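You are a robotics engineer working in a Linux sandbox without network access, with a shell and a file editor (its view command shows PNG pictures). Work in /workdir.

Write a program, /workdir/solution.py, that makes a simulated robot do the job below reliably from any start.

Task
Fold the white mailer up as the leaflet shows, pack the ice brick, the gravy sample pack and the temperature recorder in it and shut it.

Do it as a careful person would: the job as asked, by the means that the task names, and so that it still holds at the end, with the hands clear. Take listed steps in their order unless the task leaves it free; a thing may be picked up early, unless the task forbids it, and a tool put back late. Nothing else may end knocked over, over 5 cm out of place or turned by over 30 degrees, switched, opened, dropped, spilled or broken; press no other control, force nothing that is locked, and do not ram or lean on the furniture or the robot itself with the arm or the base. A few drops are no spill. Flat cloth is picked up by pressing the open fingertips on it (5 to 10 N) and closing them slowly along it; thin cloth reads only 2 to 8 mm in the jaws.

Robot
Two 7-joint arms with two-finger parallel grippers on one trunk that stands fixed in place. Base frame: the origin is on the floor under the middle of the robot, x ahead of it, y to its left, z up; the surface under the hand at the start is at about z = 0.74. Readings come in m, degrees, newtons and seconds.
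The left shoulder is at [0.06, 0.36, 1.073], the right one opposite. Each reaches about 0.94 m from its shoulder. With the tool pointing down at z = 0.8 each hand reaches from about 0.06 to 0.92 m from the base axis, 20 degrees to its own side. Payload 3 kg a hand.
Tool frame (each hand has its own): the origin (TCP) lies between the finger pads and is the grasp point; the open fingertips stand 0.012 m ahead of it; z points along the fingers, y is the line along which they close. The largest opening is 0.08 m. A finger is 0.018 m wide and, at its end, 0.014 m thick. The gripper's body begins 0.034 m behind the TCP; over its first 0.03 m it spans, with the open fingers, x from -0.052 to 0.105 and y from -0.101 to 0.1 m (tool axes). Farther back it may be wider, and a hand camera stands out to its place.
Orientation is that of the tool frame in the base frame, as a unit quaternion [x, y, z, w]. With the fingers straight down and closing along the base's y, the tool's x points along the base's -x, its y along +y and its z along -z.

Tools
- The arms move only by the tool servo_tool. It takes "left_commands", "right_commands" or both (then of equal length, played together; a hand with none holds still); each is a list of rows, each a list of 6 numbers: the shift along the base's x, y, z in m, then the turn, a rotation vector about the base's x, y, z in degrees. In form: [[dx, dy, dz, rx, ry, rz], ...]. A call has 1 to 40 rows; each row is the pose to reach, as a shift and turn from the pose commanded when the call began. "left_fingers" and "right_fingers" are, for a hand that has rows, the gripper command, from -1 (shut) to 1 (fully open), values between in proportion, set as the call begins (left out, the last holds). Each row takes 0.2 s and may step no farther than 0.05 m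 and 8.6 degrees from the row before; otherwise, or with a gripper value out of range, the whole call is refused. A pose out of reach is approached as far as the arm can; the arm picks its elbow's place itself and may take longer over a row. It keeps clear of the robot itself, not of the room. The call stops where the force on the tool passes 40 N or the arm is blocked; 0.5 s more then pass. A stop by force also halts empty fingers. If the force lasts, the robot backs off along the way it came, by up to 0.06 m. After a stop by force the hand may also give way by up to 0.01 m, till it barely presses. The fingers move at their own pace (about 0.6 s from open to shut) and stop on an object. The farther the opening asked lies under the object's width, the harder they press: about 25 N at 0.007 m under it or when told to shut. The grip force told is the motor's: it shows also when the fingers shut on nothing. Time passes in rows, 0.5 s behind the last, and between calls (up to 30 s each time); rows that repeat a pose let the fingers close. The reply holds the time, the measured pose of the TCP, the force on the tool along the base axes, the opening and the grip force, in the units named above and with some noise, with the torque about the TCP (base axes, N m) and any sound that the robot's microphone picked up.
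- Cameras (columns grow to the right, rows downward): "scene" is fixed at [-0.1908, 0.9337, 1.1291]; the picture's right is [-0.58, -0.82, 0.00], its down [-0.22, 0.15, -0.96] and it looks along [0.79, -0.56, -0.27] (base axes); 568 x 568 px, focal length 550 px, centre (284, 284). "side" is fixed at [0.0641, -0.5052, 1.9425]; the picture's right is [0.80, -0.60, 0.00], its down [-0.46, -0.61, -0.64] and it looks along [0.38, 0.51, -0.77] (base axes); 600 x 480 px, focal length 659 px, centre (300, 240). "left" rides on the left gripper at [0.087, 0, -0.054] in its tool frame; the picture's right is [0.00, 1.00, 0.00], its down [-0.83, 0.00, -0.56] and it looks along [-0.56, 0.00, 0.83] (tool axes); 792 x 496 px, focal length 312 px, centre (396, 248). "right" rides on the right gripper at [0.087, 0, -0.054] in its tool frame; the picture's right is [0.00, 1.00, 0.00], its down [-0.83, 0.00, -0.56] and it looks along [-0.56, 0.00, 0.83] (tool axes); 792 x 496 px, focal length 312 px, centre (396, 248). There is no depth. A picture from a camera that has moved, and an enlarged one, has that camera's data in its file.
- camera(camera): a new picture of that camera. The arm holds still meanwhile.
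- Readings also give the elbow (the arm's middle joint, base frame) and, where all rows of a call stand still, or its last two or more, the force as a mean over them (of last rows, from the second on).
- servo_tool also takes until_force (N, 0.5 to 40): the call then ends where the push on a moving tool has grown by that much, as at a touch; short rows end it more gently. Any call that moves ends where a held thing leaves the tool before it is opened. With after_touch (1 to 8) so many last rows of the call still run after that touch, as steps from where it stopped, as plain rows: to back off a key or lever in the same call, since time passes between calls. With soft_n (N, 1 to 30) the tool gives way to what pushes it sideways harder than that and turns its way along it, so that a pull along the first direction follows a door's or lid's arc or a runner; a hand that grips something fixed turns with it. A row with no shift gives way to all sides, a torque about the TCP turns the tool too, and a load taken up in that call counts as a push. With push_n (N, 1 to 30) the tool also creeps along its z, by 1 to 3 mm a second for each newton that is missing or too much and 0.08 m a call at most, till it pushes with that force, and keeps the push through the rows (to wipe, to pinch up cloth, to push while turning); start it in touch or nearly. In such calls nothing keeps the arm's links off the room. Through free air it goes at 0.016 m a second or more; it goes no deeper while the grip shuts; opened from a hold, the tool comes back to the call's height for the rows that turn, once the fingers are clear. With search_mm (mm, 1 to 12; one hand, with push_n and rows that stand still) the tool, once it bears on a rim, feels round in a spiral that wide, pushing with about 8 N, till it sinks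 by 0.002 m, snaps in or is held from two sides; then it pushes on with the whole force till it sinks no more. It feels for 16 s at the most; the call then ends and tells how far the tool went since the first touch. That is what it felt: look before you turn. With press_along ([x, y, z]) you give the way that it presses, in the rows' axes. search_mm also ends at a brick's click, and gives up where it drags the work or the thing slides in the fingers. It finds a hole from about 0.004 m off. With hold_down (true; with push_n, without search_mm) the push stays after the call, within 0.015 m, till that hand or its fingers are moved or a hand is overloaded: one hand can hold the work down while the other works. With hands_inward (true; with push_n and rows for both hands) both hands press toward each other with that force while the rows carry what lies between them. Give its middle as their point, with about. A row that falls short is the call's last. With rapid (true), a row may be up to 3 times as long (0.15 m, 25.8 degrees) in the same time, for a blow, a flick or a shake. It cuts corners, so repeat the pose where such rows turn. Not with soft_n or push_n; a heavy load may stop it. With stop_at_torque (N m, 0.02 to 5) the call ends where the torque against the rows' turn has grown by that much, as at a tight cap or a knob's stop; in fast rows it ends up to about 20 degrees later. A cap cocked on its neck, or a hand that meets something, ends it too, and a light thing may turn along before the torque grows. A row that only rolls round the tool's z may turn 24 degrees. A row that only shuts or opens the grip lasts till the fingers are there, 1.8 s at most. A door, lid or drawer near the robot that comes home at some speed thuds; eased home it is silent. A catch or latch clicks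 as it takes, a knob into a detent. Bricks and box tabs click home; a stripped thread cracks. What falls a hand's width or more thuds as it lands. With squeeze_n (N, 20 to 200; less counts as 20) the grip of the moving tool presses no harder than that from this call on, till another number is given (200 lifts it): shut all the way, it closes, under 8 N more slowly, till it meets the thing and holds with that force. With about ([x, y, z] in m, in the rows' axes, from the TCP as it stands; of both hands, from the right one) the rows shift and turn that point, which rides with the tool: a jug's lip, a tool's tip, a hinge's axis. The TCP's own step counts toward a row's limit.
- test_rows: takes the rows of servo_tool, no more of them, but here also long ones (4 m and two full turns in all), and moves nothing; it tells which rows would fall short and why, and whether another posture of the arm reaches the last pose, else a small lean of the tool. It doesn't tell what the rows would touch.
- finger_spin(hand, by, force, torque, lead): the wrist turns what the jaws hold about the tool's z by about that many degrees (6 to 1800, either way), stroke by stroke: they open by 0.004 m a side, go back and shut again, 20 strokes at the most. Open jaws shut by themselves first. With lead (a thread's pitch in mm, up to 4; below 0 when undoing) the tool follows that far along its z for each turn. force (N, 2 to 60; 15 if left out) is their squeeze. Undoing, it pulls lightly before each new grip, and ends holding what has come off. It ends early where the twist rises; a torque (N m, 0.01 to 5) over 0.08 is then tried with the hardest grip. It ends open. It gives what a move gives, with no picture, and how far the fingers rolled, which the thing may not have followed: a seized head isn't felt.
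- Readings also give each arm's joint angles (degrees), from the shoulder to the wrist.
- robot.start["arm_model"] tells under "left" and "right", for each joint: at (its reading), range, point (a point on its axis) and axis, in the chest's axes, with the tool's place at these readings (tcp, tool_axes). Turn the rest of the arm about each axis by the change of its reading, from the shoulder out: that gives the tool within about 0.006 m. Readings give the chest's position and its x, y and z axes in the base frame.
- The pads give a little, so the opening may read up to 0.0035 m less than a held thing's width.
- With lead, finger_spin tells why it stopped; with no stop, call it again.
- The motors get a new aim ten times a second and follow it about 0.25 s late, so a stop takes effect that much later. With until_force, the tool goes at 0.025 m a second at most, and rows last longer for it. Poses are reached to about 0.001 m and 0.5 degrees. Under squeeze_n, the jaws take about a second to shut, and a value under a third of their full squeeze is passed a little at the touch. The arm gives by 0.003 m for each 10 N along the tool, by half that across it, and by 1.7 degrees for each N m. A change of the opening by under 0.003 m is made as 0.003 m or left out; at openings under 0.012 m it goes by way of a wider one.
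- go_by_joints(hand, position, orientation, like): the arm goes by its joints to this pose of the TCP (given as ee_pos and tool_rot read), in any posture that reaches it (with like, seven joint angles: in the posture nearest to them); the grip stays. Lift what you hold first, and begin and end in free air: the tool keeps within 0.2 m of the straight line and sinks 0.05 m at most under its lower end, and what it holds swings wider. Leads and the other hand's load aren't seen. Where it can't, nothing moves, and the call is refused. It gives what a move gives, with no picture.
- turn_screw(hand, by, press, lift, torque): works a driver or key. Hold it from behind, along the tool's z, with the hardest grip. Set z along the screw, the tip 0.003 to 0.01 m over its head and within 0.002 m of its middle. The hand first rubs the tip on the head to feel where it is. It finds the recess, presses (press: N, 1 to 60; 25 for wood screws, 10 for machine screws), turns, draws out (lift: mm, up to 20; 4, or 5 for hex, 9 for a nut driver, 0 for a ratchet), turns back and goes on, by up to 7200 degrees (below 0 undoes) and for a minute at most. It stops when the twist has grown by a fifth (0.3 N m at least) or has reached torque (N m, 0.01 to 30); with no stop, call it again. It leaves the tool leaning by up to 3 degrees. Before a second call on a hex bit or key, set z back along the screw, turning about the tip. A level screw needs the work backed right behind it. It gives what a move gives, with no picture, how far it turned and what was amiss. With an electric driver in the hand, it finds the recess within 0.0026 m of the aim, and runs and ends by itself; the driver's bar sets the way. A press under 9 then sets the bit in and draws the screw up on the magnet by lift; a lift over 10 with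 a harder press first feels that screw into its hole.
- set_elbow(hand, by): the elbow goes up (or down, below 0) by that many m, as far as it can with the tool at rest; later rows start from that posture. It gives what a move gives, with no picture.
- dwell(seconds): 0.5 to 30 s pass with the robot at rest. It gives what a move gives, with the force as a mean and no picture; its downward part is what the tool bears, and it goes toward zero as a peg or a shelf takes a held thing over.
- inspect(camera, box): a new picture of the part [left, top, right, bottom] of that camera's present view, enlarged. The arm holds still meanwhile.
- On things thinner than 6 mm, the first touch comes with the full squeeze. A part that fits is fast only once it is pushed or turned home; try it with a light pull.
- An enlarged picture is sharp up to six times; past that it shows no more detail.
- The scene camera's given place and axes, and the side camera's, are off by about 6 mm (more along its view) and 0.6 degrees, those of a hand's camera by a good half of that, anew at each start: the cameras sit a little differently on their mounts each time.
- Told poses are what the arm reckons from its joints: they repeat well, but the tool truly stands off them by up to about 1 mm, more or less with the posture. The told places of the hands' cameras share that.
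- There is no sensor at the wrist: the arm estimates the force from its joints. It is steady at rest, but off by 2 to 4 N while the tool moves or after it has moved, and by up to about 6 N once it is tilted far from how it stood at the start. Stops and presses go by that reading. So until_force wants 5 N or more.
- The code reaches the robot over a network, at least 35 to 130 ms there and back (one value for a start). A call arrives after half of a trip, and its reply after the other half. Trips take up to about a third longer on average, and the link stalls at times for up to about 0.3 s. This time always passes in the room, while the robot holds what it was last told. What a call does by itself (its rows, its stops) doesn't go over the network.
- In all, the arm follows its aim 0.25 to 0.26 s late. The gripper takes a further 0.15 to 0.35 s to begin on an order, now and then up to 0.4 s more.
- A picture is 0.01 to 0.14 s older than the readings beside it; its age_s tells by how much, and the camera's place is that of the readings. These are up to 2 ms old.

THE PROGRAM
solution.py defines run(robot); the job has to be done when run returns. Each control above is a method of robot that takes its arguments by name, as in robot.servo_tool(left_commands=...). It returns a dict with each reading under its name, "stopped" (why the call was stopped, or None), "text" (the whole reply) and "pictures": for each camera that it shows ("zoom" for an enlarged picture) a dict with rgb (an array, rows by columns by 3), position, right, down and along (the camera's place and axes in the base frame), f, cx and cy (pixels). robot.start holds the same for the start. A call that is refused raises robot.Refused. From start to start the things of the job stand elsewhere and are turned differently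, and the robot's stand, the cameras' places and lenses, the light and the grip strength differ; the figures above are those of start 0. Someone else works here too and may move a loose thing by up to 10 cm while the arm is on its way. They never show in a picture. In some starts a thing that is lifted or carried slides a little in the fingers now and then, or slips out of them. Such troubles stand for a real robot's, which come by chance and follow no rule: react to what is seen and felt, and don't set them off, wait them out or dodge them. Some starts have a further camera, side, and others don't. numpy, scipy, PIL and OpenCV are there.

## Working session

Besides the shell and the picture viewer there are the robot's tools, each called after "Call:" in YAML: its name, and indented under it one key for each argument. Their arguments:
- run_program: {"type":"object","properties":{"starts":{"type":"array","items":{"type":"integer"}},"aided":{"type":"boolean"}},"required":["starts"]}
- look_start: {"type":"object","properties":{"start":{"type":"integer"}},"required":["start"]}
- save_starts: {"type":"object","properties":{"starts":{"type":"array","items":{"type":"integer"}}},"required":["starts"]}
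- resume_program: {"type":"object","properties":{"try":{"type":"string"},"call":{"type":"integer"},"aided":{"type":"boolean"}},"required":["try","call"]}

Start 0 reads:
time_s: 0.0
left_ee_pos: [0.448, 0.3319, 0.9891]
left_tool_rot: [-0.001, 1.0, 0.0, 0.0]
left_contact_force: [0.0, 0.0, 0.0]
left_wrist_torque: [0.0, 0.0, 0.0]
left_finger_gap: 0.0801
left_grip_force: 0.0
left_joint angles: [0.2, -21.1, 4.1, 154.0, 2.0, 47.0, 2.7]
left_elbow: [0.0229, 0.354, 1.3969]
right_ee_pos: [0.5197, -0.1198, 1.0104]
right_tool_rot: [0.0, 1.0, -0.001, 0.001]
right_contact_force: [0.0, 0.0, 0.0]
right_wrist_torque: [0.0, 0.0, 0.0]
right_finger_gap: 0.0801
right_grip_force: 0.0
right_joint angles: [22.2, -0.8, 5.3, 129.1, 0.0, 51.7, 27.6]
right_elbow: [0.129, -0.3229, 1.3899]
chest position: [0.0, 0.0, 1.073]
chest axes: [[1.0, 0.0004, 0.0], [-0.0004, 1.0, 0.0], [0.0, 0.0, 1.0]]
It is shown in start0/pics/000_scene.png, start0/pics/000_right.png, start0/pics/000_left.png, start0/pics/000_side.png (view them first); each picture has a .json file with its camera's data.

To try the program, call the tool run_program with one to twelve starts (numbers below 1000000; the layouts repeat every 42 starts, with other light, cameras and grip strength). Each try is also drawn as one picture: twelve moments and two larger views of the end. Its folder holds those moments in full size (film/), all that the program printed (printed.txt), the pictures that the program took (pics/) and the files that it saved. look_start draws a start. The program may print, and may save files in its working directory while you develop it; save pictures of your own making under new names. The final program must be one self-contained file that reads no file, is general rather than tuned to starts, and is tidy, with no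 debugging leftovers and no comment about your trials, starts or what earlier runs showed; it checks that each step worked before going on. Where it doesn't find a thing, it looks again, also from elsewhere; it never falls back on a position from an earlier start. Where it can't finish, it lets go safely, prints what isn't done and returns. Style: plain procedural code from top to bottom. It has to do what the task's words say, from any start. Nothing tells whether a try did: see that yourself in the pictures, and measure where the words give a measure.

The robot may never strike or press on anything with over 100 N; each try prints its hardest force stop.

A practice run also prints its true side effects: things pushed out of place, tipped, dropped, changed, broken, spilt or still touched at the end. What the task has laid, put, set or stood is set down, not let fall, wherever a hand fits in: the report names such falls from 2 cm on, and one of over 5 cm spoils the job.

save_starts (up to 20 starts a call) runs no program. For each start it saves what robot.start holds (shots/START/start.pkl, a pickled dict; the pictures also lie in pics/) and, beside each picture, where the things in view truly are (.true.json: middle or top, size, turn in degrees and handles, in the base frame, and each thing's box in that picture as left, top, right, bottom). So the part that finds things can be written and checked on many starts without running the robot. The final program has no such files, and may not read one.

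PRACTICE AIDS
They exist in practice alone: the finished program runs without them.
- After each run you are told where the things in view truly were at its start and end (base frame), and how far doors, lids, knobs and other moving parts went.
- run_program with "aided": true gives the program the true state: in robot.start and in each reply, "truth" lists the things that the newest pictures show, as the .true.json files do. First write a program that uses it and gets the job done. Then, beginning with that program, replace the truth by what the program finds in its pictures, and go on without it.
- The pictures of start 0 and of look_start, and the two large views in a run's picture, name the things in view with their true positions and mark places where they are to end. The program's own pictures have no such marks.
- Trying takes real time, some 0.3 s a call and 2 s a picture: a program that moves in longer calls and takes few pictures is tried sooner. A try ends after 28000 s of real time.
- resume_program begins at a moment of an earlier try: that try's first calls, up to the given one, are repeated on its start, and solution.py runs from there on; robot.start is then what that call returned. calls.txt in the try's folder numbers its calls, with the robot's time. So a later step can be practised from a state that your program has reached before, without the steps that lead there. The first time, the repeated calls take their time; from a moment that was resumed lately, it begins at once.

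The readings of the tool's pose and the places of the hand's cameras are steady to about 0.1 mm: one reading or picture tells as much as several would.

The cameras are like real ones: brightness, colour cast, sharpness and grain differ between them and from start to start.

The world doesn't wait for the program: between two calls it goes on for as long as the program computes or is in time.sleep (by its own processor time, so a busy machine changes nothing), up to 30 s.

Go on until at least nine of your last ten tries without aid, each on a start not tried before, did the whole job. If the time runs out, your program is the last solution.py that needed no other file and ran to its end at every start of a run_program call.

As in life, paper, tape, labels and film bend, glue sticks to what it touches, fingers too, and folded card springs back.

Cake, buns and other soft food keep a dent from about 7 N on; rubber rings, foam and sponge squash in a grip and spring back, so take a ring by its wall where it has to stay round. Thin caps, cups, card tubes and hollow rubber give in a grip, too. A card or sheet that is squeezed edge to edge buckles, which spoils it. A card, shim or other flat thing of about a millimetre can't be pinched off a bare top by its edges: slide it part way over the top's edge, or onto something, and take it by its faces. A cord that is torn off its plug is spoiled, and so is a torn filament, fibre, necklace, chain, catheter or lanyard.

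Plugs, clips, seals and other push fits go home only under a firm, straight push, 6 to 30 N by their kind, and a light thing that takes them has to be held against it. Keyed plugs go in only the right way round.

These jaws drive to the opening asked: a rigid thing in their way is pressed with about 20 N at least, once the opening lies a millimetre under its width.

```bash
cd /workdir; ls -laR . | head -50; cat start0/pics/*.json; nproc; free -g; python3 -V
```

```text
.:
total 16
drwxr-xr-x  4 agent agent 4096 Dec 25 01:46 .
drwxr-xr-x 22 root  root  4096 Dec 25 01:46 ..
drwxr-xr-x  2 agent agent 4096 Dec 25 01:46 pics
drwxr-xr-x  3 agent agent 4096 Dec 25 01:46 start0

./pics:
total 8
drwxr-xr-x 2 agent agent 4096 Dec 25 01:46 .
drwxr-xr-x 4 agent agent 4096 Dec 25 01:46 ..

./start0:
total 12
drwxr-xr-x 3 agent agent 4096 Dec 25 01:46 .
drwxr-xr-x 4 agent agent 4096 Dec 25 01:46 ..
drwxr-xr-x 2 agent agent 4096 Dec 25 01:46 pics

./start0/pics:
total 2016
drwxr-xr-x 2 agent agent   4096 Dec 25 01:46 .
drwxr-xr-x 3 agent agent   4096 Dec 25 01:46 ..
-rw-r--r-- 1 agent agent    196 Jan  1  1970 000_left.json
-rw-r--r-- 1 agent agent 516520 Jan  1  1970 000_left.png
-rw-r--r-- 1 agent agent    195 Jan  1  1970 000_right.json
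-rw-r--r-- 1 agent agent 487830 Jan  1  1970 000_right.png
-rw-r--r-- 1 agent agent    198 Jan  1  1970 000_scene.json
-rw-r--r-- 1 agent agent 532688 Jan  1  1970 000_scene.png
-rw-r--r-- 1 agent agent    197 Jan  1  1970 000_side.json
-rw-r--r-- 1 agent agent 490225 Jan  1  1970 000_side.png
{"position": [0.3611, 0.3319, 1.0427], "right": [-0.0016, 1.0, -0.0002], "down": [0.8267, 0.0015, 0.5626], "along": [0.5626, 0.0008, -0.8267], "f": 311.7, "cx": 396.0, "cy": 248.0, "age_s": 0.098}{"position": [0.433, -0.1202, 1.0641], "right": [-0.001, 1.0, -0.0014], "down": [0.8261, 0.0015, 0.5635], "along": [0.5635, -0.0006, -0.8261], "f": 311.7, "cx": 396.0, "cy": 248.0, "age_s": 0.07}{"position": [-0.1908, 0.9337, 1.1291], "right": [-0.5776, -0.8163, 0.0], "down": [-0.2171, 0.1536, -0.964], "along": [0.7869, -0.5568, -0.266], "f": 549.6, "cx": 284.0, "cy": 284.0, "age_s": 0.096}{"position": [0.0641, -0.5052, 1.9425], "right": [0.8005, -0.5994, 0.0], "down": [-0.46, -0.6143, -0.6411], "along": [0.3843, 0.5132, -0.7674], "f": 659.4, "cx": 300.0, "cy": 240.0, "age_s": 0.069}2
               total        used        free      shared  buff/cache   available
Mem:               3           0           3           0           0           3
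Swap:              0           0           0
Python 3.13.15
```

View /workdir/start0/pics/000_scene.png

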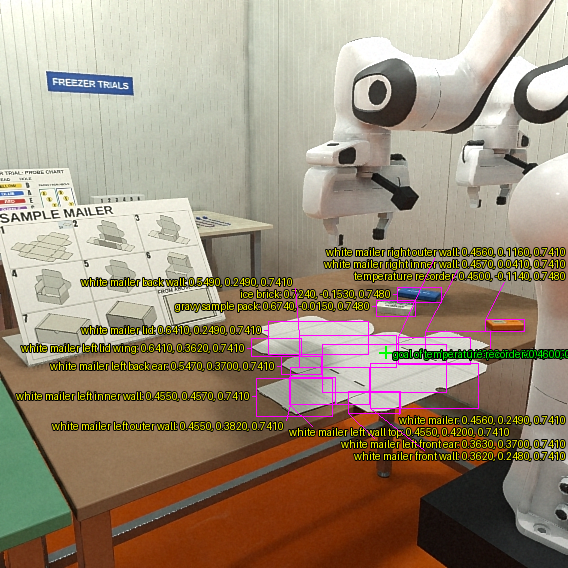

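View /workdir/start0/pics/000_side.png

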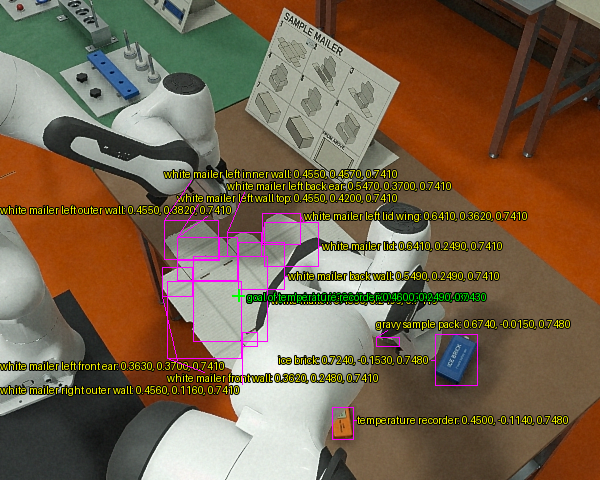

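View /workdir/start0/pics/000_left.png

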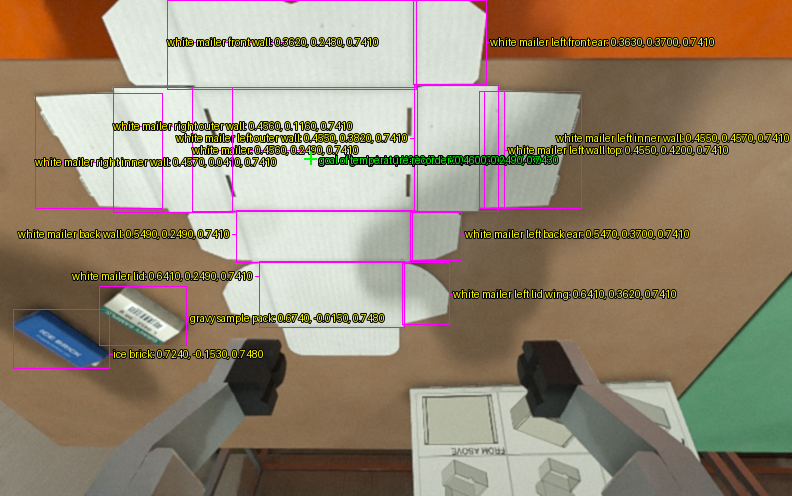

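View /workdir/start0/pics/000_right.png

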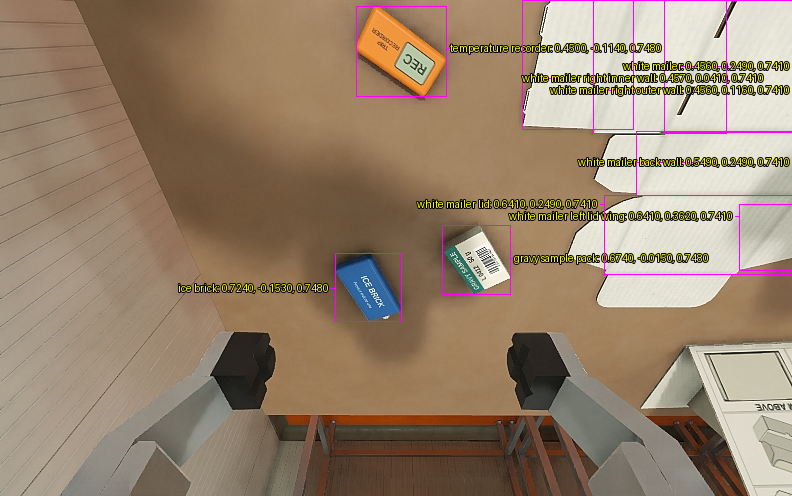

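Call:
save_starts:
  starts: [0,1,2,3,4,5,6,7,8,9,10,11,12,13,14,15,16,17,18,19]

```text
shots/0: start.pkl, pics/000_scene.true.json, pics/000_right.true.json, pics/000_left.true.json, pics/000_side.true.json
shots/1: start.pkl, pics/000_scene.true.json, pics/000_right.true.json, pics/000_left.true.json, pics/000_side.true.json
shots/2: start.pkl, pics/000_scene.true.json, pics/000_right.true.json, pics/000_left.true.json, pics/000_side.true.json
shots/3: start.pkl, pics/000_scene.true.json, pics/000_right.true.json, pics/000_left.true.json, pics/000_side.true.json
shots/4: start.pkl, pics/000_scene.true.json, pics/000_right.true.json, pics/000_left.true.json, pics/000_side.true.json
shots/5: start.pkl, pics/000_scene.true.json, pics/000_right.true.json, pics/000_left.true.json, pics/000_side.true.json
shots/6: start.pkl, pics/000_scene.true.json, pics/000_right.true.json, pics/000_left.true.json, pics/000_side.true.json
shots/7: start.pkl, pics/000_scene.true.json, pics/000_right.true.json, pics/000_left.true.json, pics/000_side.true.json
shots/8: start.pkl, pics/000_scene.true.json, pics/000_right.true.json, pics/000_left.true.json, pics/000_side.true.json
shots/9: start.pkl, pics/000_scene.true.json, pics/000_right.true.json, pics/000_left.true.json, pics/000_side.true.json
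shots/10: start.pkl, pics/000_scene.true.json, pics/000_right.true.json, pics/000_left.true.json, pics/000_side.true.json
shots/11: start.pkl, pics/000_scene.true.json, pics/000_right.true.json, pics/000_left.true.json, pics/000_side.true.json
shots/12: start.pkl, pics/000_scene.true.json, pics/000_right.true.json, pics/000_left.true.json, pics/000_side.true.json
shots/13: start.pkl, pics/000_scene.true.json, pics/000_right.true.json, pics/000_left.true.json, pics/000_side.true.json
shots/14: start.pkl, pics/000_scene.true.json, pics/000_right.true.json, pics/000_left.true.json, pics/000_side.true.json
shots/15: start.pkl, pics/000_scene.true.json, pics/000_right.true.json, pics/000_left.true.json, pics/000_side.true.json
shots/16: start.pkl, pics/000_scene.true.json, pics/000_right.true.json, pics/000_left.true.json, pics/000_side.true.json
shots/17: start.pkl, pics/000_scene.true.json, pics/000_right.true.json, pics/000_left.true.json, pics/000_side.true.json
shots/18: start.pkl, pics/000_scene.true.json, pics/000_right.true.json, pics/000_left.true.json, pics/000_side.true.json
shots/19: start.pkl, pics/000_scene.true.json, pics/000_right.true.json, pics/000_left.true.json, pics/000_side.true.json
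```

```bash
cd /workdir; cat > solution.py <<'EOF'
import numpy as np
def run(robot):
    s=robot.start
    print({k:v for k,v in s.items() if k not in ('pictures',)})
    r=robot.inspect(camera='scene', box=[0,190,230,370])
    print(r['text'])
    r=robot.inspect(camera='side', box=[240,0,410,190])
    r=robot.inspect(camera='scene', box=[0,215,100,315])
    r=robot.inspect(camera='scene', box=[70,205,170,305])
    r=robot.inspect(camera='scene', box=[120,200,220,300])
    r=robot.inspect(camera='scene', box=[10,280,110,380])
    r=robot.inspect(camera='scene', box=[120,270,220,370])
EOF
```

```text
(no output)
```

Call:
run_program:
  starts: [0]
  aided: true

```text
start 0: the program ran to its end; ended at 1 s after 7 calls; force stops 0; side effects: none; picture: runs/002_start0/film.png
truly, at the start (base frame, m): white mailer middle [0.456, 0.249, 0.741], turned -90.0 degrees; ice brick middle [0.724, -0.153, 0.748], turned 23.0 degrees; white mailer inside top [0.46, 0.249, 0.743], turned -90.0 degrees; gravy sample pack middle [0.674, -0.015, 0.748], turned -146.0 degrees; temperature recorder middle [0.45, -0.114, 0.748], turned -122.0 degrees; white mailer left outer wall middle [0.455, 0.382, 0.741], turned to -0.0 degrees (shut 90.0, open 0.0); white mailer left wall top middle [0.455, 0.42, 0.741], turned to 0.0 degrees (shut 90.0, open 0.0); white mailer left front ear middle [0.363, 0.37, 0.741], turned to -0.0 degrees (shut 90.0, open 0.0); white mailer left back ear middle [0.547, 0.37, 0.741], turned to 0.0 degrees (shut 90.0, open 0.0); white mailer front wall middle [0.362, 0.248, 0.741], turned to -0.0 degrees (shut 90.0, open 0.0); white mailer left inner wall middle [0.455, 0.457, 0.741], turned to 0.0 degrees (shut 90.0, open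 0.0); white mailer back wall middle [0.549, 0.249, 0.741], turned to -0.0 degrees (shut 90.0, open 0.0); white mailer left lid wing middle [0.641, 0.362, 0.741], turned to 0.0 degrees (shut 90.0, open 0.0); white mailer right inner wall middle [0.457, 0.041, 0.741], turned to 0.0 degrees (shut 90.0, open 0.0); white mailer lid middle [0.641, 0.249, 0.741], turned to -0.0 degrees (shut 90.0, open 0.0); white mailer right outer wall middle [0.456, 0.116, 0.741], turned to -0.0 degrees (shut 90.0, open 0.0)
truly, at the end (base frame, m): white mailer middle [0.456, 0.249, 0.741], turned -90.0 degrees; ice brick middle [0.724, -0.153, 0.748], turned 23.0 degrees; white mailer inside top [0.46, 0.249, 0.743], turned -90.0 degrees; gravy sample pack middle [0.674, -0.015, 0.748], turned -146.0 degrees; temperature recorder middle [0.45, -0.114, 0.748], turned -122.0 degrees; white mailer left outer wall middle [0.455, 0.382, 0.741], turned to -0.0 degrees (shut 90.0, open 0.0); white mailer left wall top middle [0.455, 0.42, 0.741], turned to 0.0 degrees (shut 90.0, open 0.0); white mailer left front ear middle [0.363, 0.37, 0.741], turned to -0.0 degrees (shut 90.0, open 0.0); white mailer left back ear middle [0.547, 0.37, 0.741], turned to 0.0 degrees (shut 90.0, open 0.0); white mailer front wall middle [0.362, 0.248, 0.741], turned to -0.0 degrees (shut 90.0, open 0.0); white mailer left inner wall middle [0.455, 0.457, 0.741], turned to 0.0 degrees (shut 90.0, open 0.0); white mailer back wall middle [0.549, 0.249, 0.741], turned to -0.0 degrees (shut 90.0, open 0.0); white mailer left lid wing middle [0.641, 0.362, 0.741], turned to 0.0 degrees (shut 90.0, open 0.0); white mailer right inner wall middle [0.457, 0.041, 0.741], turned to 0.0 degrees (shut 90.0, open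 0.0); white mailer lid middle [0.641, 0.249, 0.741], turned to -0.0 degrees (shut 90.0, open 0.0); white mailer right outer wall middle [0.456, 0.116, 0.741], turned to -0.0 degrees (shut 90.0, open 0.0)
truly, parts that move: white mailer left outer wall turns from 90 (shut) to 0 (open) degrees: -0 at the start, -0 to -0 on the way, -0 at the end; white mailer left wall top turns from 90 (shut) to 0 (open) degrees: 0 at the start, 0 to 0 on the way, 0 at the end; white mailer left front ear turns from 90 (shut) to 0 (open) degrees: -0 at the start, -0 to -0 on the way, -0 at the end; white mailer left back ear turns from 90 (shut) to 0 (open) degrees: 0 at the start, 0 to 0 on the way, 0 at the end; white mailer front wall turns from 90 (shut) to 0 (open) degrees: -0 at the start, -0 to -0 on the way, -0 at the end; white mailer left inner wall turns from 90 (shut) to 0 (open) degrees: 0 at the start, 0 to 0 on the way, 0 at the end; white mailer back wall turns from 90 (shut) to 0 (open) degrees: -0 at the start, -0 to -0 on the way, -0 at the end; white mailer left lid wing turns from 90 (shut) to 0 (open) degrees: 0 at the start, 0 to 0 on the way, 0 at the end
k wall', 'centre': [0.549, 0.249, 0.741], 'moves': 'turns', 'axis': [0.0, -1.0, 0.0], 'pivot': [0.515, 0.249, 0.741], 'now': -0.0, 'shut_open': [90.0, 0.0]}, {'name': 'white mailer left lid wing', 'centre': [0.641, 0.362, 0.741], 'handles': [[0.652, 0.388, 0.741]], 'moves': 'turns', 'axis': [1.0, 0.0, 0.0], 'pivot': [0.639, 0.336, 0.741], 'now': 0.0, 'shut_open': [90.0, 0.0]}, {'name': 'white mailer right inner wall', 'centre': [0.457, 0.041, 0.741], 'handles': [[0.457, 0.014, 0.741]], 'moves': 'turns', 'axis': [-1.0, 0.0, 0.0], 'pivot': [0.456, 0.075, 0.741], 'now': 0.0, 'shut_open': [90.0, 0.0]}, {'name':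 'white mailer lid', 'centre': [0.641, 0.249, 0.741], 'moves': 'turns', 'axis': [0.0, -1.0, 0.0], 'pivot': [0.584, 0.249, 0.741], 'now': -0.0, 'shut_open': [90.0, 0.0]}, {'name': 'white mailer right outer wall', 'centre': [0.456, 0.116, 0.741], 'moves': 'turns', 'axis': [-1.0, 0.0, 0.0], 'pivot': [0.456, 0.15, 0.741], 'now': -0.0, 'shut_open': [90.0, 0.0]}], 'arm_model': {'left': {'at': [0.22, -21.06, 4.05, 153.98, 1.98, 47.04, 2.69], 'range': [[-164.0, 164.0], [-99.0, 99.0], [-164.0, 164.0], [6.0, 174.0], [-164.0, 164.0], [-33.0, 179.0], [-209.0, 119.0]], 'point': [[0.06, 0.36, 0.0], [0.06, 0.36, 0.0], [-0.0535, 0.3604, 0.2949], [0.0232, 0.3543, 0.3245], [0.36, 0.3359, 0.1232], [0.36, 0.3359, 0.1232], [0.4479, 0.3318, 0.0162]], 'axis': [[0.0, 0.0, -1.0], [0.0038, 1.0, 0.0], [0.3593, -0.0014, -0.9332], [0.0698, 0.9972, 0.0254], [-0.7311, 0.0338, 0.6814], [0.0463, 0.9989, 0.0001], [0.0, -0.0001, 1.0]], 'slides': [False, False, False, False, False, False, False], 'tcp': [0.4479, 0.3318, -0.0838], 'tool_axes': [[-1.0, -0.0007, 0.0], [-0.0007, 1.0, 0.0001], [0.0, 0.0001, -1.0]]}, 'right': {'at': [22.23, -0.83, 5.34, 129.06, -0.01, 51.72, 27.56], 'range': [[-164.0, 164.0], [-99.0, 99.0], [-164.0, 164.0], [6.0, 174.0], [-164.0, 164.0], [-33.0, 179.0], [-209.0, 119.0]], 'point': [[0.06, -0.36, 0.0], [0.06, -0.36, 0.0], [0.0558, -0.3617, 0.316], [0.1289, -0.3235, 0.3172], [0.4416, -0.1605, 0.1443], [0.4416, -0.1605, 0.1443], [0.5198, -0.1199, 0.0374]], 'axis': [[0.0, 0.0, 1.0], [-0.3783, 0.9257, 0.0], [-0.0134, -0.0055, 0.9999], [-0.4628, 0.8864, -0.0013], [0.6967, 0.3628, -0.6189], [-0.4629, 0.8864, -0.0015], [0.0013, -0.001, -1.0]], 'slides': [False, False, False, False, False, False, False], 'tcp': [0.5199, -0.12, -0.0626], 'tool_axes': [[-1.0, -0.0002, -0.0013], [-0.0002, 1.0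, -0.001], [0.0013, -0.001, -1.0]]}}}
2.47 times; it has an f, cx and cy of its own
```

```bash
cd /workdir; ls -R runs | head -50; cat runs/002_start0/calls.txt; python3 -c "
import pickle,json
s=pickle.load(open('shots/0/start.pkl','rb'))
print(s.keys())
print(s['text'] if 'text' in s else '')
"; for c in left right scene side; do echo $c; cat shots/0/pics/000_$c.true.json | python3 -c "
import json,sys
d=json.load(sys.stdin)
for t in (d if isinstance(d,list) else d.items()): print(t)
"; done
```

```text
runs:
002_start0

runs/002_start0:
calls.txt
film
film.png
pics
printed.txt
solution.py

runs/002_start0/film:
00_0s.png
01_0s.png
02_0s.png
03_0s.png
04_0s.png
05_0s.png
06_1s.png
07_1s.png
08_1s.png
09_1s.png
10_1s.png
11_1s.png

runs/002_start0/pics:
000_left.json
000_left.png
000_right.json
000_right.png
000_scene.json
000_scene.png
000_side.json
000_side.png
001_zoom.json
001_zoom.png
002_zoom.json
002_zoom.png
003_zoom.json
003_zoom.png
004_zoom.json
004_zoom.png
005_zoom.json
005_zoom.png
006_zoom.json
006_zoom.png
007_zoom.json
007_zoom.png
1 0.1 s inspect
2 0.2 s inspect
3 0.3 s inspect
4 0.4 s inspect
5 0.5 s inspect
6 0.5 s inspect
7 0.6 s inspect
dict_keys(['stopped', 'text', 'time_s', 'left_ee_pos', 'left_tool_rot', 'left_contact_force', 'left_wrist_torque', 'left_finger_gap', 'left_grip_force', 'left_joint angles', 'left_elbow', 'right_ee_pos', 'right_tool_rot', 'right_contact_force', 'right_wrist_torque', 'right_finger_gap', 'right_grip_force', 'right_joint angles', 'right_elbow', 'chest position', 'chest axes', 'pictures', 'arm_model'])
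time_s: 0.0
left_ee_pos: [0.448, 0.3319, 0.9891]
left_tool_rot: [-0.001, 1.0, 0.0, 0.0]
left_contact_force: [0.0, 0.0, 0.0]
left_wrist_torque: [0.0, 0.0, 0.0]
left_finger_gap: 0.0801
left_grip_force: 0.0
left_joint angles: [0.2, -21.1, 4.1, 154.0, 2.0, 47.0, 2.7]
left_elbow: [0.0229, 0.354, 1.3969]
right_ee_pos: [0.5197, -0.1198, 1.0104]
right_tool_rot: [0.0, 1.0, -0.001, 0.001]
right_contact_force: [0.0, 0.0, 0.0]
right_wrist_torque: [0.0, 0.0, 0.0]
right_finger_gap: 0.0801
right_grip_force: 0.0
right_joint angles: [22.2, -0.8, 5.3, 129.1, 0.0, 51.7, 27.6]
right_elbow: [0.129, -0.3229, 1.3899]
chest position: [0.0, 0.0, 1.073]
chest axes: [[1.0, 0.0004, 0.0], [-0.0004, 1.0, 0.0], [0.0, 0.0, 1.0]]
left
('time_s', 0.0)
('things', [{'name': 'white mailer', 'centre': [0.456, 0.249, 0.741], 'size': [0.196, 0.118, 0.003], 'yaw': -90.0, 'tilt': 0, 'foot_top_z': [0.74, 0.743], 'box': [192, 87, 417, 211]}, {'name': 'ice brick', 'centre': [0.724, -0.153, 0.748], 'size': [0.109, 0.052, 0.017], 'yaw': 23.0, 'tilt': 0, 'foot_top_z': [0.74, 0.757], 'box': [13, 309, 109, 368]}, {'name': 'white mailer inside', 'top': [0.46, 0.249, 0.743], 'size': [0.152, 0.091], 'yaw': -90.0}, {'name': 'gravy sample pack', 'centre': [0.674, -0.015, 0.748], 'size': [0.085, 0.052, 0.017], 'yaw': -146.0, 'tilt': 0, 'foot_top_z': [0.74, 0.757], 'box': [99, 286, 186, 345]}, {'name': 'temperature recorder', 'centre': [0.45, -0.114, 0.748], 'size': [0.072, 0.036, 0.016], 'yaw': -122.0, 'tilt': 0, 'foot_top_z': [0.74, 0.756]}, {'name': 'white mailer left outer wall', 'centre': [0.455, 0.382, 0.741], 'moves': 'turns', 'axis': [1.0, 0.0, 0.0], 'pivot': [0.455, 0.347, 0.741], 'now': -0.0, 'shut_open': [90.0, 0.0], 'box': [414, 85, 498, 211]}, {'name': 'white mailer left wall top', 'centre': [0.455, 0.42, 0.741],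 'moves': 'turns', 'axis': [1.0, 0.0, 0.0], 'pivot': [0.455, 0.416, 0.741], 'now': 0.0, 'shut_open': [90.0, 0.0], 'box': [479, 91, 504, 208]}, {'name': 'white mailer left front ear', 'centre': [0.363, 0.37, 0.741], 'handles': [[0.367, 0.39, 0.741]], 'moves': 'turns', 'axis': [1.0, 0.0, 0.0], 'pivot': [0.361, 0.343, 0.741], 'now': -0.0, 'shut_open': [90.0, 0.0], 'box': [413, 0, 486, 84]}, {'name': 'white mailer left back ear', 'centre': [0.547, 0.37, 0.741], 'handles': [[0.543, 0.391, 0.741]], 'moves': 'turns', 'axis': [1.0, 0.0, 0.0], 'pivot': [0.55, 0.344, 0.741], 'now': 0.0, 'shut_open': [90.0, 0.0], 'box': [410, 212, 461, 260]}, {'name': 'white mailer front wall', 'centre': [0.362, 0.248, 0.741], 'moves': 'turns', 'axis': [0.0, 1.0, 0.0], 'pivot': [0.397, 0.248, 0.741], 'now': -0.0, 'shut_open': [90.0, 0.0], 'box': [167, 0, 416, 89]}, {'name': 'white mailer left inner wall', 'centre': [0.455, 0.457, 0.741], 'handles': [[0.455, 0.483, 0.741]], 'moves': 'turns', 'axis': [1.0, 0.0, 0.0], 'pivot': [0.455, 0.423, 0.741], 'now': 0.0, 'shut_open': [90.0, 0.0], 'box': [484, 91, 581, 208]}, {'name': 'white mailer back wall', 'centre': [0.549, 0.249, 0.741], 'moves': 'turns', 'axis': [0.0, -1.0, 0.0], 'pivot': [0.515, 0.249, 0.741], 'now': -0.0, 'shut_open': [90.0, 0.0], 'box': [236, 210, 412, 262]}, {'name': 'white mailer left lid wing', 'centre': [0.641, 0.362, 0.741], 'handles': [[0.652, 0.388, 0.741]], 'moves': 'turns', 'axis': [1.0, 0.0, 0.0], 'pivot': [0.639, 0.336, 0.741], 'now': 0.0, 'shut_open': [90.0, 0.0], 'box': [402, 262, 449, 324]}, {'name': 'white mailer right inner wall', 'centre': [0.457, 0.041, 0.741], 'handles': [[0.457, 0.014, 0.741]], 'moves': 'turns', 'axis': [-1.0, 0.0, 0.0], 'pivot': [0.456, 0.075, 0.741], 'now': 0.0, 'shut_open': [90.0, 0.0], 'box': [35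, 93, 162, 208]}, {'name': 'white mailer lid', 'centre': [0.641, 0.249, 0.741], 'moves': 'turns', 'axis': [0.0, -1.0, 0.0], 'pivot': [0.584, 0.249, 0.741], 'now': -0.0, 'shut_open': [90.0, 0.0], 'box': [259, 261, 404, 327]}, {'name': 'white mailer right outer wall', 'centre': [0.456, 0.116, 0.741], 'moves': 'turns', 'axis': [-1.0, 0.0, 0.0], 'pivot': [0.456, 0.15, 0.741], 'now': -0.0, 'shut_open': [90.0, 0.0], 'box': [113, 87, 232, 212]}])
right
('time_s', 0.0)
('things', [{'name': 'white mailer', 'centre': [0.456, 0.249, 0.741], 'size': [0.196, 0.118, 0.003], 'yaw': -90.0, 'tilt': 0, 'foot_top_z': [0.74, 0.743], 'box': [664, 0, 792, 132]}, {'name': 'ice brick', 'centre': [0.724, -0.153, 0.748], 'size': [0.109, 0.052, 0.017], 'yaw': 23.0, 'tilt': 0, 'foot_top_z': [0.74, 0.757], 'box': [335, 253, 401, 321]}, {'name': 'white mailer inside', 'top': [0.46, 0.249, 0.743], 'size': [0.152, 0.091], 'yaw': -90.0}, {'name': 'gravy sample pack', 'centre': [0.674, -0.015, 0.748], 'size': [0.085, 0.052, 0.017], 'yaw': -146.0, 'tilt': 0, 'foot_top_z': [0.74, 0.757], 'box': [442, 225, 510, 294]}, {'name': 'temperature recorder', 'centre': [0.45, -0.114, 0.748], 'size': [0.072, 0.036, 0.016], 'yaw': -122.0, 'tilt': 0, 'foot_top_z': [0.74, 0.756], 'box': [356, 6, 446, 96]}, {'name': 'white mailer left outer wall', 'centre': [0.455, 0.382, 0.741], 'moves': 'turns', 'axis': [1.0, 0.0, 0.0], 'pivot': [0.455, 0.347, 0.741], 'now': -0.0, 'shut_open': [90.0, 0.0]}, {'name': 'white mailer left wall top', 'centre': [0.455, 0.42, 0.741], 'moves': 'turns', 'axis': [1.0, 0.0, 0.0], 'pivot': [0.455, 0.416, 0.741], 'now': 0.0, 'shut_open': [90.0, 0.0]}, {'name': 'white mailer left front ear', 'centre': [0.363, 0.37, 0.741], 'handles': [[0.367, 0.39, 0.741]], 'moves': 'turns', 'axis': [1.0, 0.0, 0.0],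 'pivot': [0.361, 0.343, 0.741], 'now': -0.0, 'shut_open': [90.0, 0.0]}, {'name': 'white mailer left back ear', 'centre': [0.547, 0.37, 0.741], 'handles': [[0.543, 0.391, 0.741]], 'moves': 'turns', 'axis': [1.0, 0.0, 0.0], 'pivot': [0.55, 0.344, 0.741], 'now': 0.0, 'shut_open': [90.0, 0.0]}, {'name': 'white mailer front wall', 'centre': [0.362, 0.248, 0.741], 'moves': 'turns', 'axis': [0.0, 1.0, 0.0], 'pivot': [0.397, 0.248, 0.741], 'now': -0.0, 'shut_open': [90.0, 0.0]}, {'name': 'white mailer left inner wall', 'centre': [0.455, 0.457, 0.741], 'handles': [[0.455, 0.483, 0.741]], 'moves': 'turns', 'axis': [1.0, 0.0, 0.0], 'pivot': [0.455, 0.423, 0.741], 'now': 0.0, 'shut_open': [90.0, 0.0]}, {'name': 'white mailer back wall', 'centre': [0.549, 0.249, 0.741], 'moves': 'turns', 'axis': [0.0, -1.0, 0.0], 'pivot': [0.515, 0.249, 0.741], 'now': -0.0, 'shut_open': [90.0, 0.0], 'box': [636, 131, 792, 195]}, {'name': 'white mailer left lid wing', 'centre': [0.641, 0.362, 0.741], 'handles': [[0.652, 0.388, 0.741]], 'moves': 'turns', 'axis': [1.0, 0.0, 0.0], 'pivot': [0.639, 0.336, 0.741], 'now': 0.0, 'shut_open': [90.0, 0.0], 'box': [739, 204, 792, 270]}, {'name': 'white mailer right inner wall', 'centre': [0.457, 0.041, 0.741], 'handles': [[0.457, 0.014, 0.741]], 'moves': 'turns', 'axis': [-1.0, 0.0, 0.0], 'pivot': [0.456, 0.075, 0.741], 'now': 0.0, 'shut_open': [90.0, 0.0], 'box': [522, 0, 633, 129]}, {'name': 'white mailer lid', 'centre': [0.641, 0.249, 0.741], 'moves': 'turns', 'axis': [0.0, -1.0, 0.0], 'pivot': [0.584, 0.249, 0.741], 'now': -0.0, 'shut_open': [90.0, 0.0], 'box': [604, 195, 792, 274]}, {'name': 'white mailer right outer wall', 'centre': [0.456, 0.116, 0.741], 'moves': 'turns', 'axis': [-1.0, 0.0, 0.0], 'pivot': [0.456, 0.15, 0.741], 'now': -0.0, 'shut_open':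 [90.0, 0.0], 'box': [593, 0, 726, 133]}])
scene
('time_s', 0.0)
('things', [{'name': 'white mailer', 'centre': [0.456, 0.249, 0.741], 'size': [0.196, 0.118, 0.003], 'yaw': -90.0, 'tilt': 0, 'foot_top_z': [0.74, 0.743], 'box': [322, 344, 446, 392]}, {'name': 'ice brick', 'centre': [0.724, -0.153, 0.748], 'size': [0.109, 0.052, 0.017], 'yaw': 23.0, 'tilt': 0, 'foot_top_z': [0.74, 0.757], 'box': [397, 287, 441, 302]}, {'name': 'white mailer inside', 'top': [0.46, 0.249, 0.743], 'size': [0.152, 0.091], 'yaw': -90.0}, {'name': 'gravy sample pack', 'centre': [0.674, -0.015, 0.748], 'size': [0.085, 0.052, 0.017], 'yaw': -146.0, 'tilt': 0, 'foot_top_z': [0.74, 0.757], 'box': [376, 300, 415, 316]}, {'name': 'temperature recorder', 'centre': [0.45, -0.114, 0.748], 'size': [0.072, 0.036, 0.016], 'yaw': -122.0, 'tilt': 0, 'foot_top_z': [0.74, 0.756], 'box': [485, 319, 524, 331]}, {'name': 'white mailer left outer wall', 'centre': [0.455, 0.382, 0.741], 'moves': 'turns', 'axis': [1.0, 0.0, 0.0], 'pivot': [0.455, 0.347, 0.741], 'now': -0.0, 'shut_open': [90.0, 0.0], 'box': [290, 367, 369, 404]}, {'name': 'white mailer left wall top', 'centre': [0.455, 0.42, 0.741], 'moves': 'turns', 'axis': [1.0, 0.0, 0.0], 'pivot': [0.455, 0.416, 0.741], 'now': 0.0, 'shut_open': [90.0, 0.0], 'box': [289, 377, 335, 404]}, {'name': 'white mailer left front ear', 'centre': [0.363, 0.37, 0.741], 'handles': [[0.367, 0.39, 0.741]], 'moves': 'turns', 'axis': [1.0, 0.0, 0.0], 'pivot': [0.361, 0.343, 0.741], 'now': -0.0, 'shut_open': [90.0, 0.0], 'box': [348, 391, 400, 413]}, {'name': 'white mailer left back ear', 'centre': [0.547, 0.37, 0.741], 'handles': [[0.543, 0.391, 0.741]], 'moves': 'turns', 'axis': [1.0, 0.0, 0.0], 'pivot': [0.55, 0.344, 0.741], 'now': 0.0, 'shut_open': [90.0, 0.0], 'box': [281, 356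, 321, 374]}, {'name': 'white mailer front wall', 'centre': [0.362, 0.248, 0.741], 'moves': 'turns', 'axis': [0.0, 1.0, 0.0], 'pivot': [0.397, 0.248, 0.741], 'now': -0.0, 'shut_open': [90.0, 0.0], 'box': [370, 363, 478, 408]}, {'name': 'white mailer left inner wall', 'centre': [0.455, 0.457, 0.741], 'handles': [[0.455, 0.483, 0.741]], 'moves': 'turns', 'axis': [1.0, 0.0, 0.0], 'pivot': [0.455, 0.423, 0.741], 'now': 0.0, 'shut_open': [90.0, 0.0], 'box': [256, 378, 332, 416]}, {'name': 'white mailer back wall', 'centre': [0.549, 0.249, 0.741], 'moves': 'turns', 'axis': [0.0, -1.0, 0.0], 'pivot': [0.515, 0.249, 0.741], 'now': -0.0, 'shut_open': [90.0, 0.0], 'box': [299, 335, 396, 367]}, {'name': 'white mailer left lid wing', 'centre': [0.641, 0.362, 0.741], 'handles': [[0.652, 0.388, 0.741]], 'moves': 'turns', 'axis': [1.0, 0.0, 0.0], 'pivot': [0.639, 0.336, 0.741], 'now': 0.0, 'shut_open': [90.0, 0.0], 'box': [251, 338, 301, 356]}, {'name': 'white mailer right inner wall', 'centre': [0.457, 0.041, 0.741], 'handles': [[0.457, 0.014, 0.741]], 'moves': 'turns', 'axis': [-1.0, 0.0, 0.0], 'pivot': [0.456, 0.075, 0.741], 'now': 0.0, 'shut_open': [90.0, 0.0], 'box': [425, 331, 490, 354]}, {'name': 'white mailer lid', 'centre': [0.641, 0.249, 0.741], 'moves': 'turns', 'axis': [0.0, -1.0, 0.0], 'pivot': [0.584, 0.249, 0.741], 'now': -0.0, 'shut_open': [90.0, 0.0], 'box': [268, 321, 368, 354]}, {'name': 'white mailer right outer wall', 'centre': [0.456, 0.116, 0.741], 'moves': 'turns', 'axis': [-1.0, 0.0, 0.0], 'pivot': [0.456, 0.15, 0.741], 'now': -0.0, 'shut_open': [90.0, 0.0], 'box': [398, 337, 470, 364]}])
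side
('time_s', 0.0)
('things', [{'name': 'white mailer', 'centre': [0.456, 0.249, 0.741], 'size': [0.196, 0.118, 0.003], 'yaw': -90.0, 'tilt': 0, 'foot_top_z': [0.74, 0.743], 'box': [193, 256, 267, 341]}, {'name': 'ice brick', 'centre': [0.724, -0.153, 0.748], 'size': [0.109, 0.052, 0.017], 'yaw': 23.0, 'tilt': 0, 'foot_top_z': [0.74, 0.757], 'box': [435, 334, 477, 385]}, {'name': 'white mailer inside', 'top': [0.46, 0.249, 0.743], 'size': [0.152, 0.091], 'yaw': -90.0}, {'name': 'gravy sample pack', 'centre': [0.674, -0.015, 0.748], 'size': [0.085, 0.052, 0.017], 'yaw': -146.0, 'tilt': 0, 'foot_top_z': [0.74, 0.757], 'box': [376, 337, 399, 346]}, {'name': 'temperature recorder', 'centre': [0.45, -0.114, 0.748], 'size': [0.072, 0.036, 0.016], 'yaw': -122.0, 'tilt': 0, 'foot_top_z': [0.74, 0.756], 'box': [332, 407, 353, 439]}, {'name': 'white mailer left outer wall', 'centre': [0.455, 0.382, 0.741], 'moves': 'turns', 'axis': [1.0, 0.0, 0.0], 'pivot': [0.455, 0.347, 0.741], 'now': -0.0, 'shut_open': [90.0, 0.0], 'box': [177, 237, 237, 280]}, {'name': 'white mailer left wall top', 'centre': [0.455, 0.42, 0.741], 'moves': 'turns', 'axis': [1.0, 0.0, 0.0], 'pivot': [0.455, 0.416, 0.741], 'now': 0.0, 'shut_open': [90.0, 0.0], 'box': [177, 237, 219, 260]}, {'name': 'white mailer left front ear', 'centre': [0.363, 0.37, 0.741], 'handles': [[0.367, 0.39, 0.741]], 'moves': 'turns', 'axis': [1.0, 0.0, 0.0], 'pivot': [0.361, 0.343, 0.741], 'now': -0.0, 'shut_open': [90.0, 0.0], 'box': [162, 267, 192, 296]}, {'name': 'white mailer left back ear', 'centre': [0.547, 0.37, 0.741], 'handles': [[0.543, 0.391, 0.741]], 'moves': 'turns', 'axis': [1.0, 0.0, 0.0], 'pivot': [0.55, 0.344, 0.741], 'now': 0.0, 'shut_open': [90.0, 0.0], 'box': [227, 232, 261, 256]}, {'name': 'white mailer front wall',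 'centre': [0.362, 0.248, 0.741], 'moves': 'turns', 'axis': [0.0, 1.0, 0.0], 'pivot': [0.397, 0.248, 0.741], 'now': -0.0, 'shut_open': [90.0, 0.0], 'box': [167, 281, 241, 358]}, {'name': 'white mailer left inner wall', 'centre': [0.455, 0.457, 0.741], 'handles': [[0.455, 0.483, 0.741]], 'moves': 'turns', 'axis': [1.0, 0.0, 0.0], 'pivot': [0.455, 0.423, 0.741], 'now': 0.0, 'shut_open': [90.0, 0.0], 'box': [164, 220, 218, 259]}, {'name': 'white mailer back wall', 'centre': [0.549, 0.249, 0.741], 'moves': 'turns', 'axis': [0.0, -1.0, 0.0], 'pivot': [0.515, 0.249, 0.741], 'now': -0.0, 'shut_open': [90.0, 0.0], 'box': [238, 242, 284, 289]}, {'name': 'white mailer left lid wing', 'centre': [0.641, 0.362, 0.741], 'handles': [[0.652, 0.388, 0.741]], 'moves': 'turns', 'axis': [1.0, 0.0, 0.0], 'pivot': [0.639, 0.336, 0.741], 'now': 0.0, 'shut_open': [90.0, 0.0], 'box': [262, 213, 300, 244]}, {'name': 'white mailer right inner wall', 'centre': [0.457, 0.041, 0.741], 'handles': [[0.457, 0.014, 0.741]], 'moves': 'turns', 'axis': [-1.0, 0.0, 0.0], 'pivot': [0.456, 0.075, 0.741], 'now': 0.0, 'shut_open': [90.0, 0.0]}, {'name': 'white mailer lid', 'centre': [0.641, 0.249, 0.741], 'moves': 'turns', 'axis': [0.0, -1.0, 0.0], 'pivot': [0.584, 0.249, 0.741], 'now': -0.0, 'shut_open': [90.0, 0.0], 'box': [264, 222, 318, 266]}, {'name': 'white mailer right outer wall', 'centre': [0.456, 0.116, 0.741], 'moves': 'turns', 'axis': [-1.0, 0.0, 0.0], 'pivot': [0.456, 0.15, 0.741], 'now': -0.0, 'shut_open': [90.0, 0.0], 'box': [242, 332, 257, 346]}])
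```

View /workdir/runs/002_start0/pics/001_zoom.png

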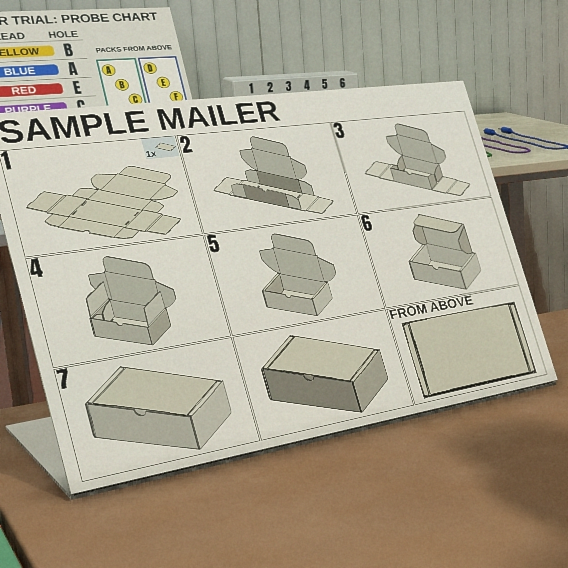

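View /workdir/runs/002_start0/pics/002_zoom.png

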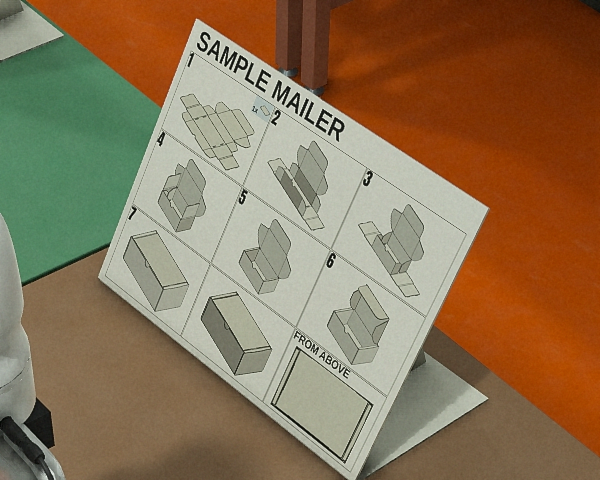

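```bash
cd /workdir; cat > solution.py <<'EOF'
import numpy as np
def run(robot):
    for b in ([0,225,80,305],[75,222,145,292],[135,212,205,282],[20,280,90,350],[85,272,155,342],[145,262,215,332],[20,320,110,410]):
        r=robot.inspect(camera='scene', box=b)
    r=robot.inspect(camera='left', box=[0,0,320,200])
    r=robot.inspect(camera='left', box=[300,0,620,200])
    r=robot.inspect(camera='left', box=[160,180,480,380])
EOF
python3 - <<'EOF'
from PIL import Image
ims=[Image.open(f'/workdir/runs/002_start0/pics/00{i}_zoom.png') for i in (3,4,5,6,7)]
W=Image.new('RGB',(568*3,568*2))
for i,im in enumerate(ims): W.paste(im,((i%3)*568,(i//3)*568))
W.save('/workdir/pics/leaf.png')
EOF
```

```text
(no output)
```

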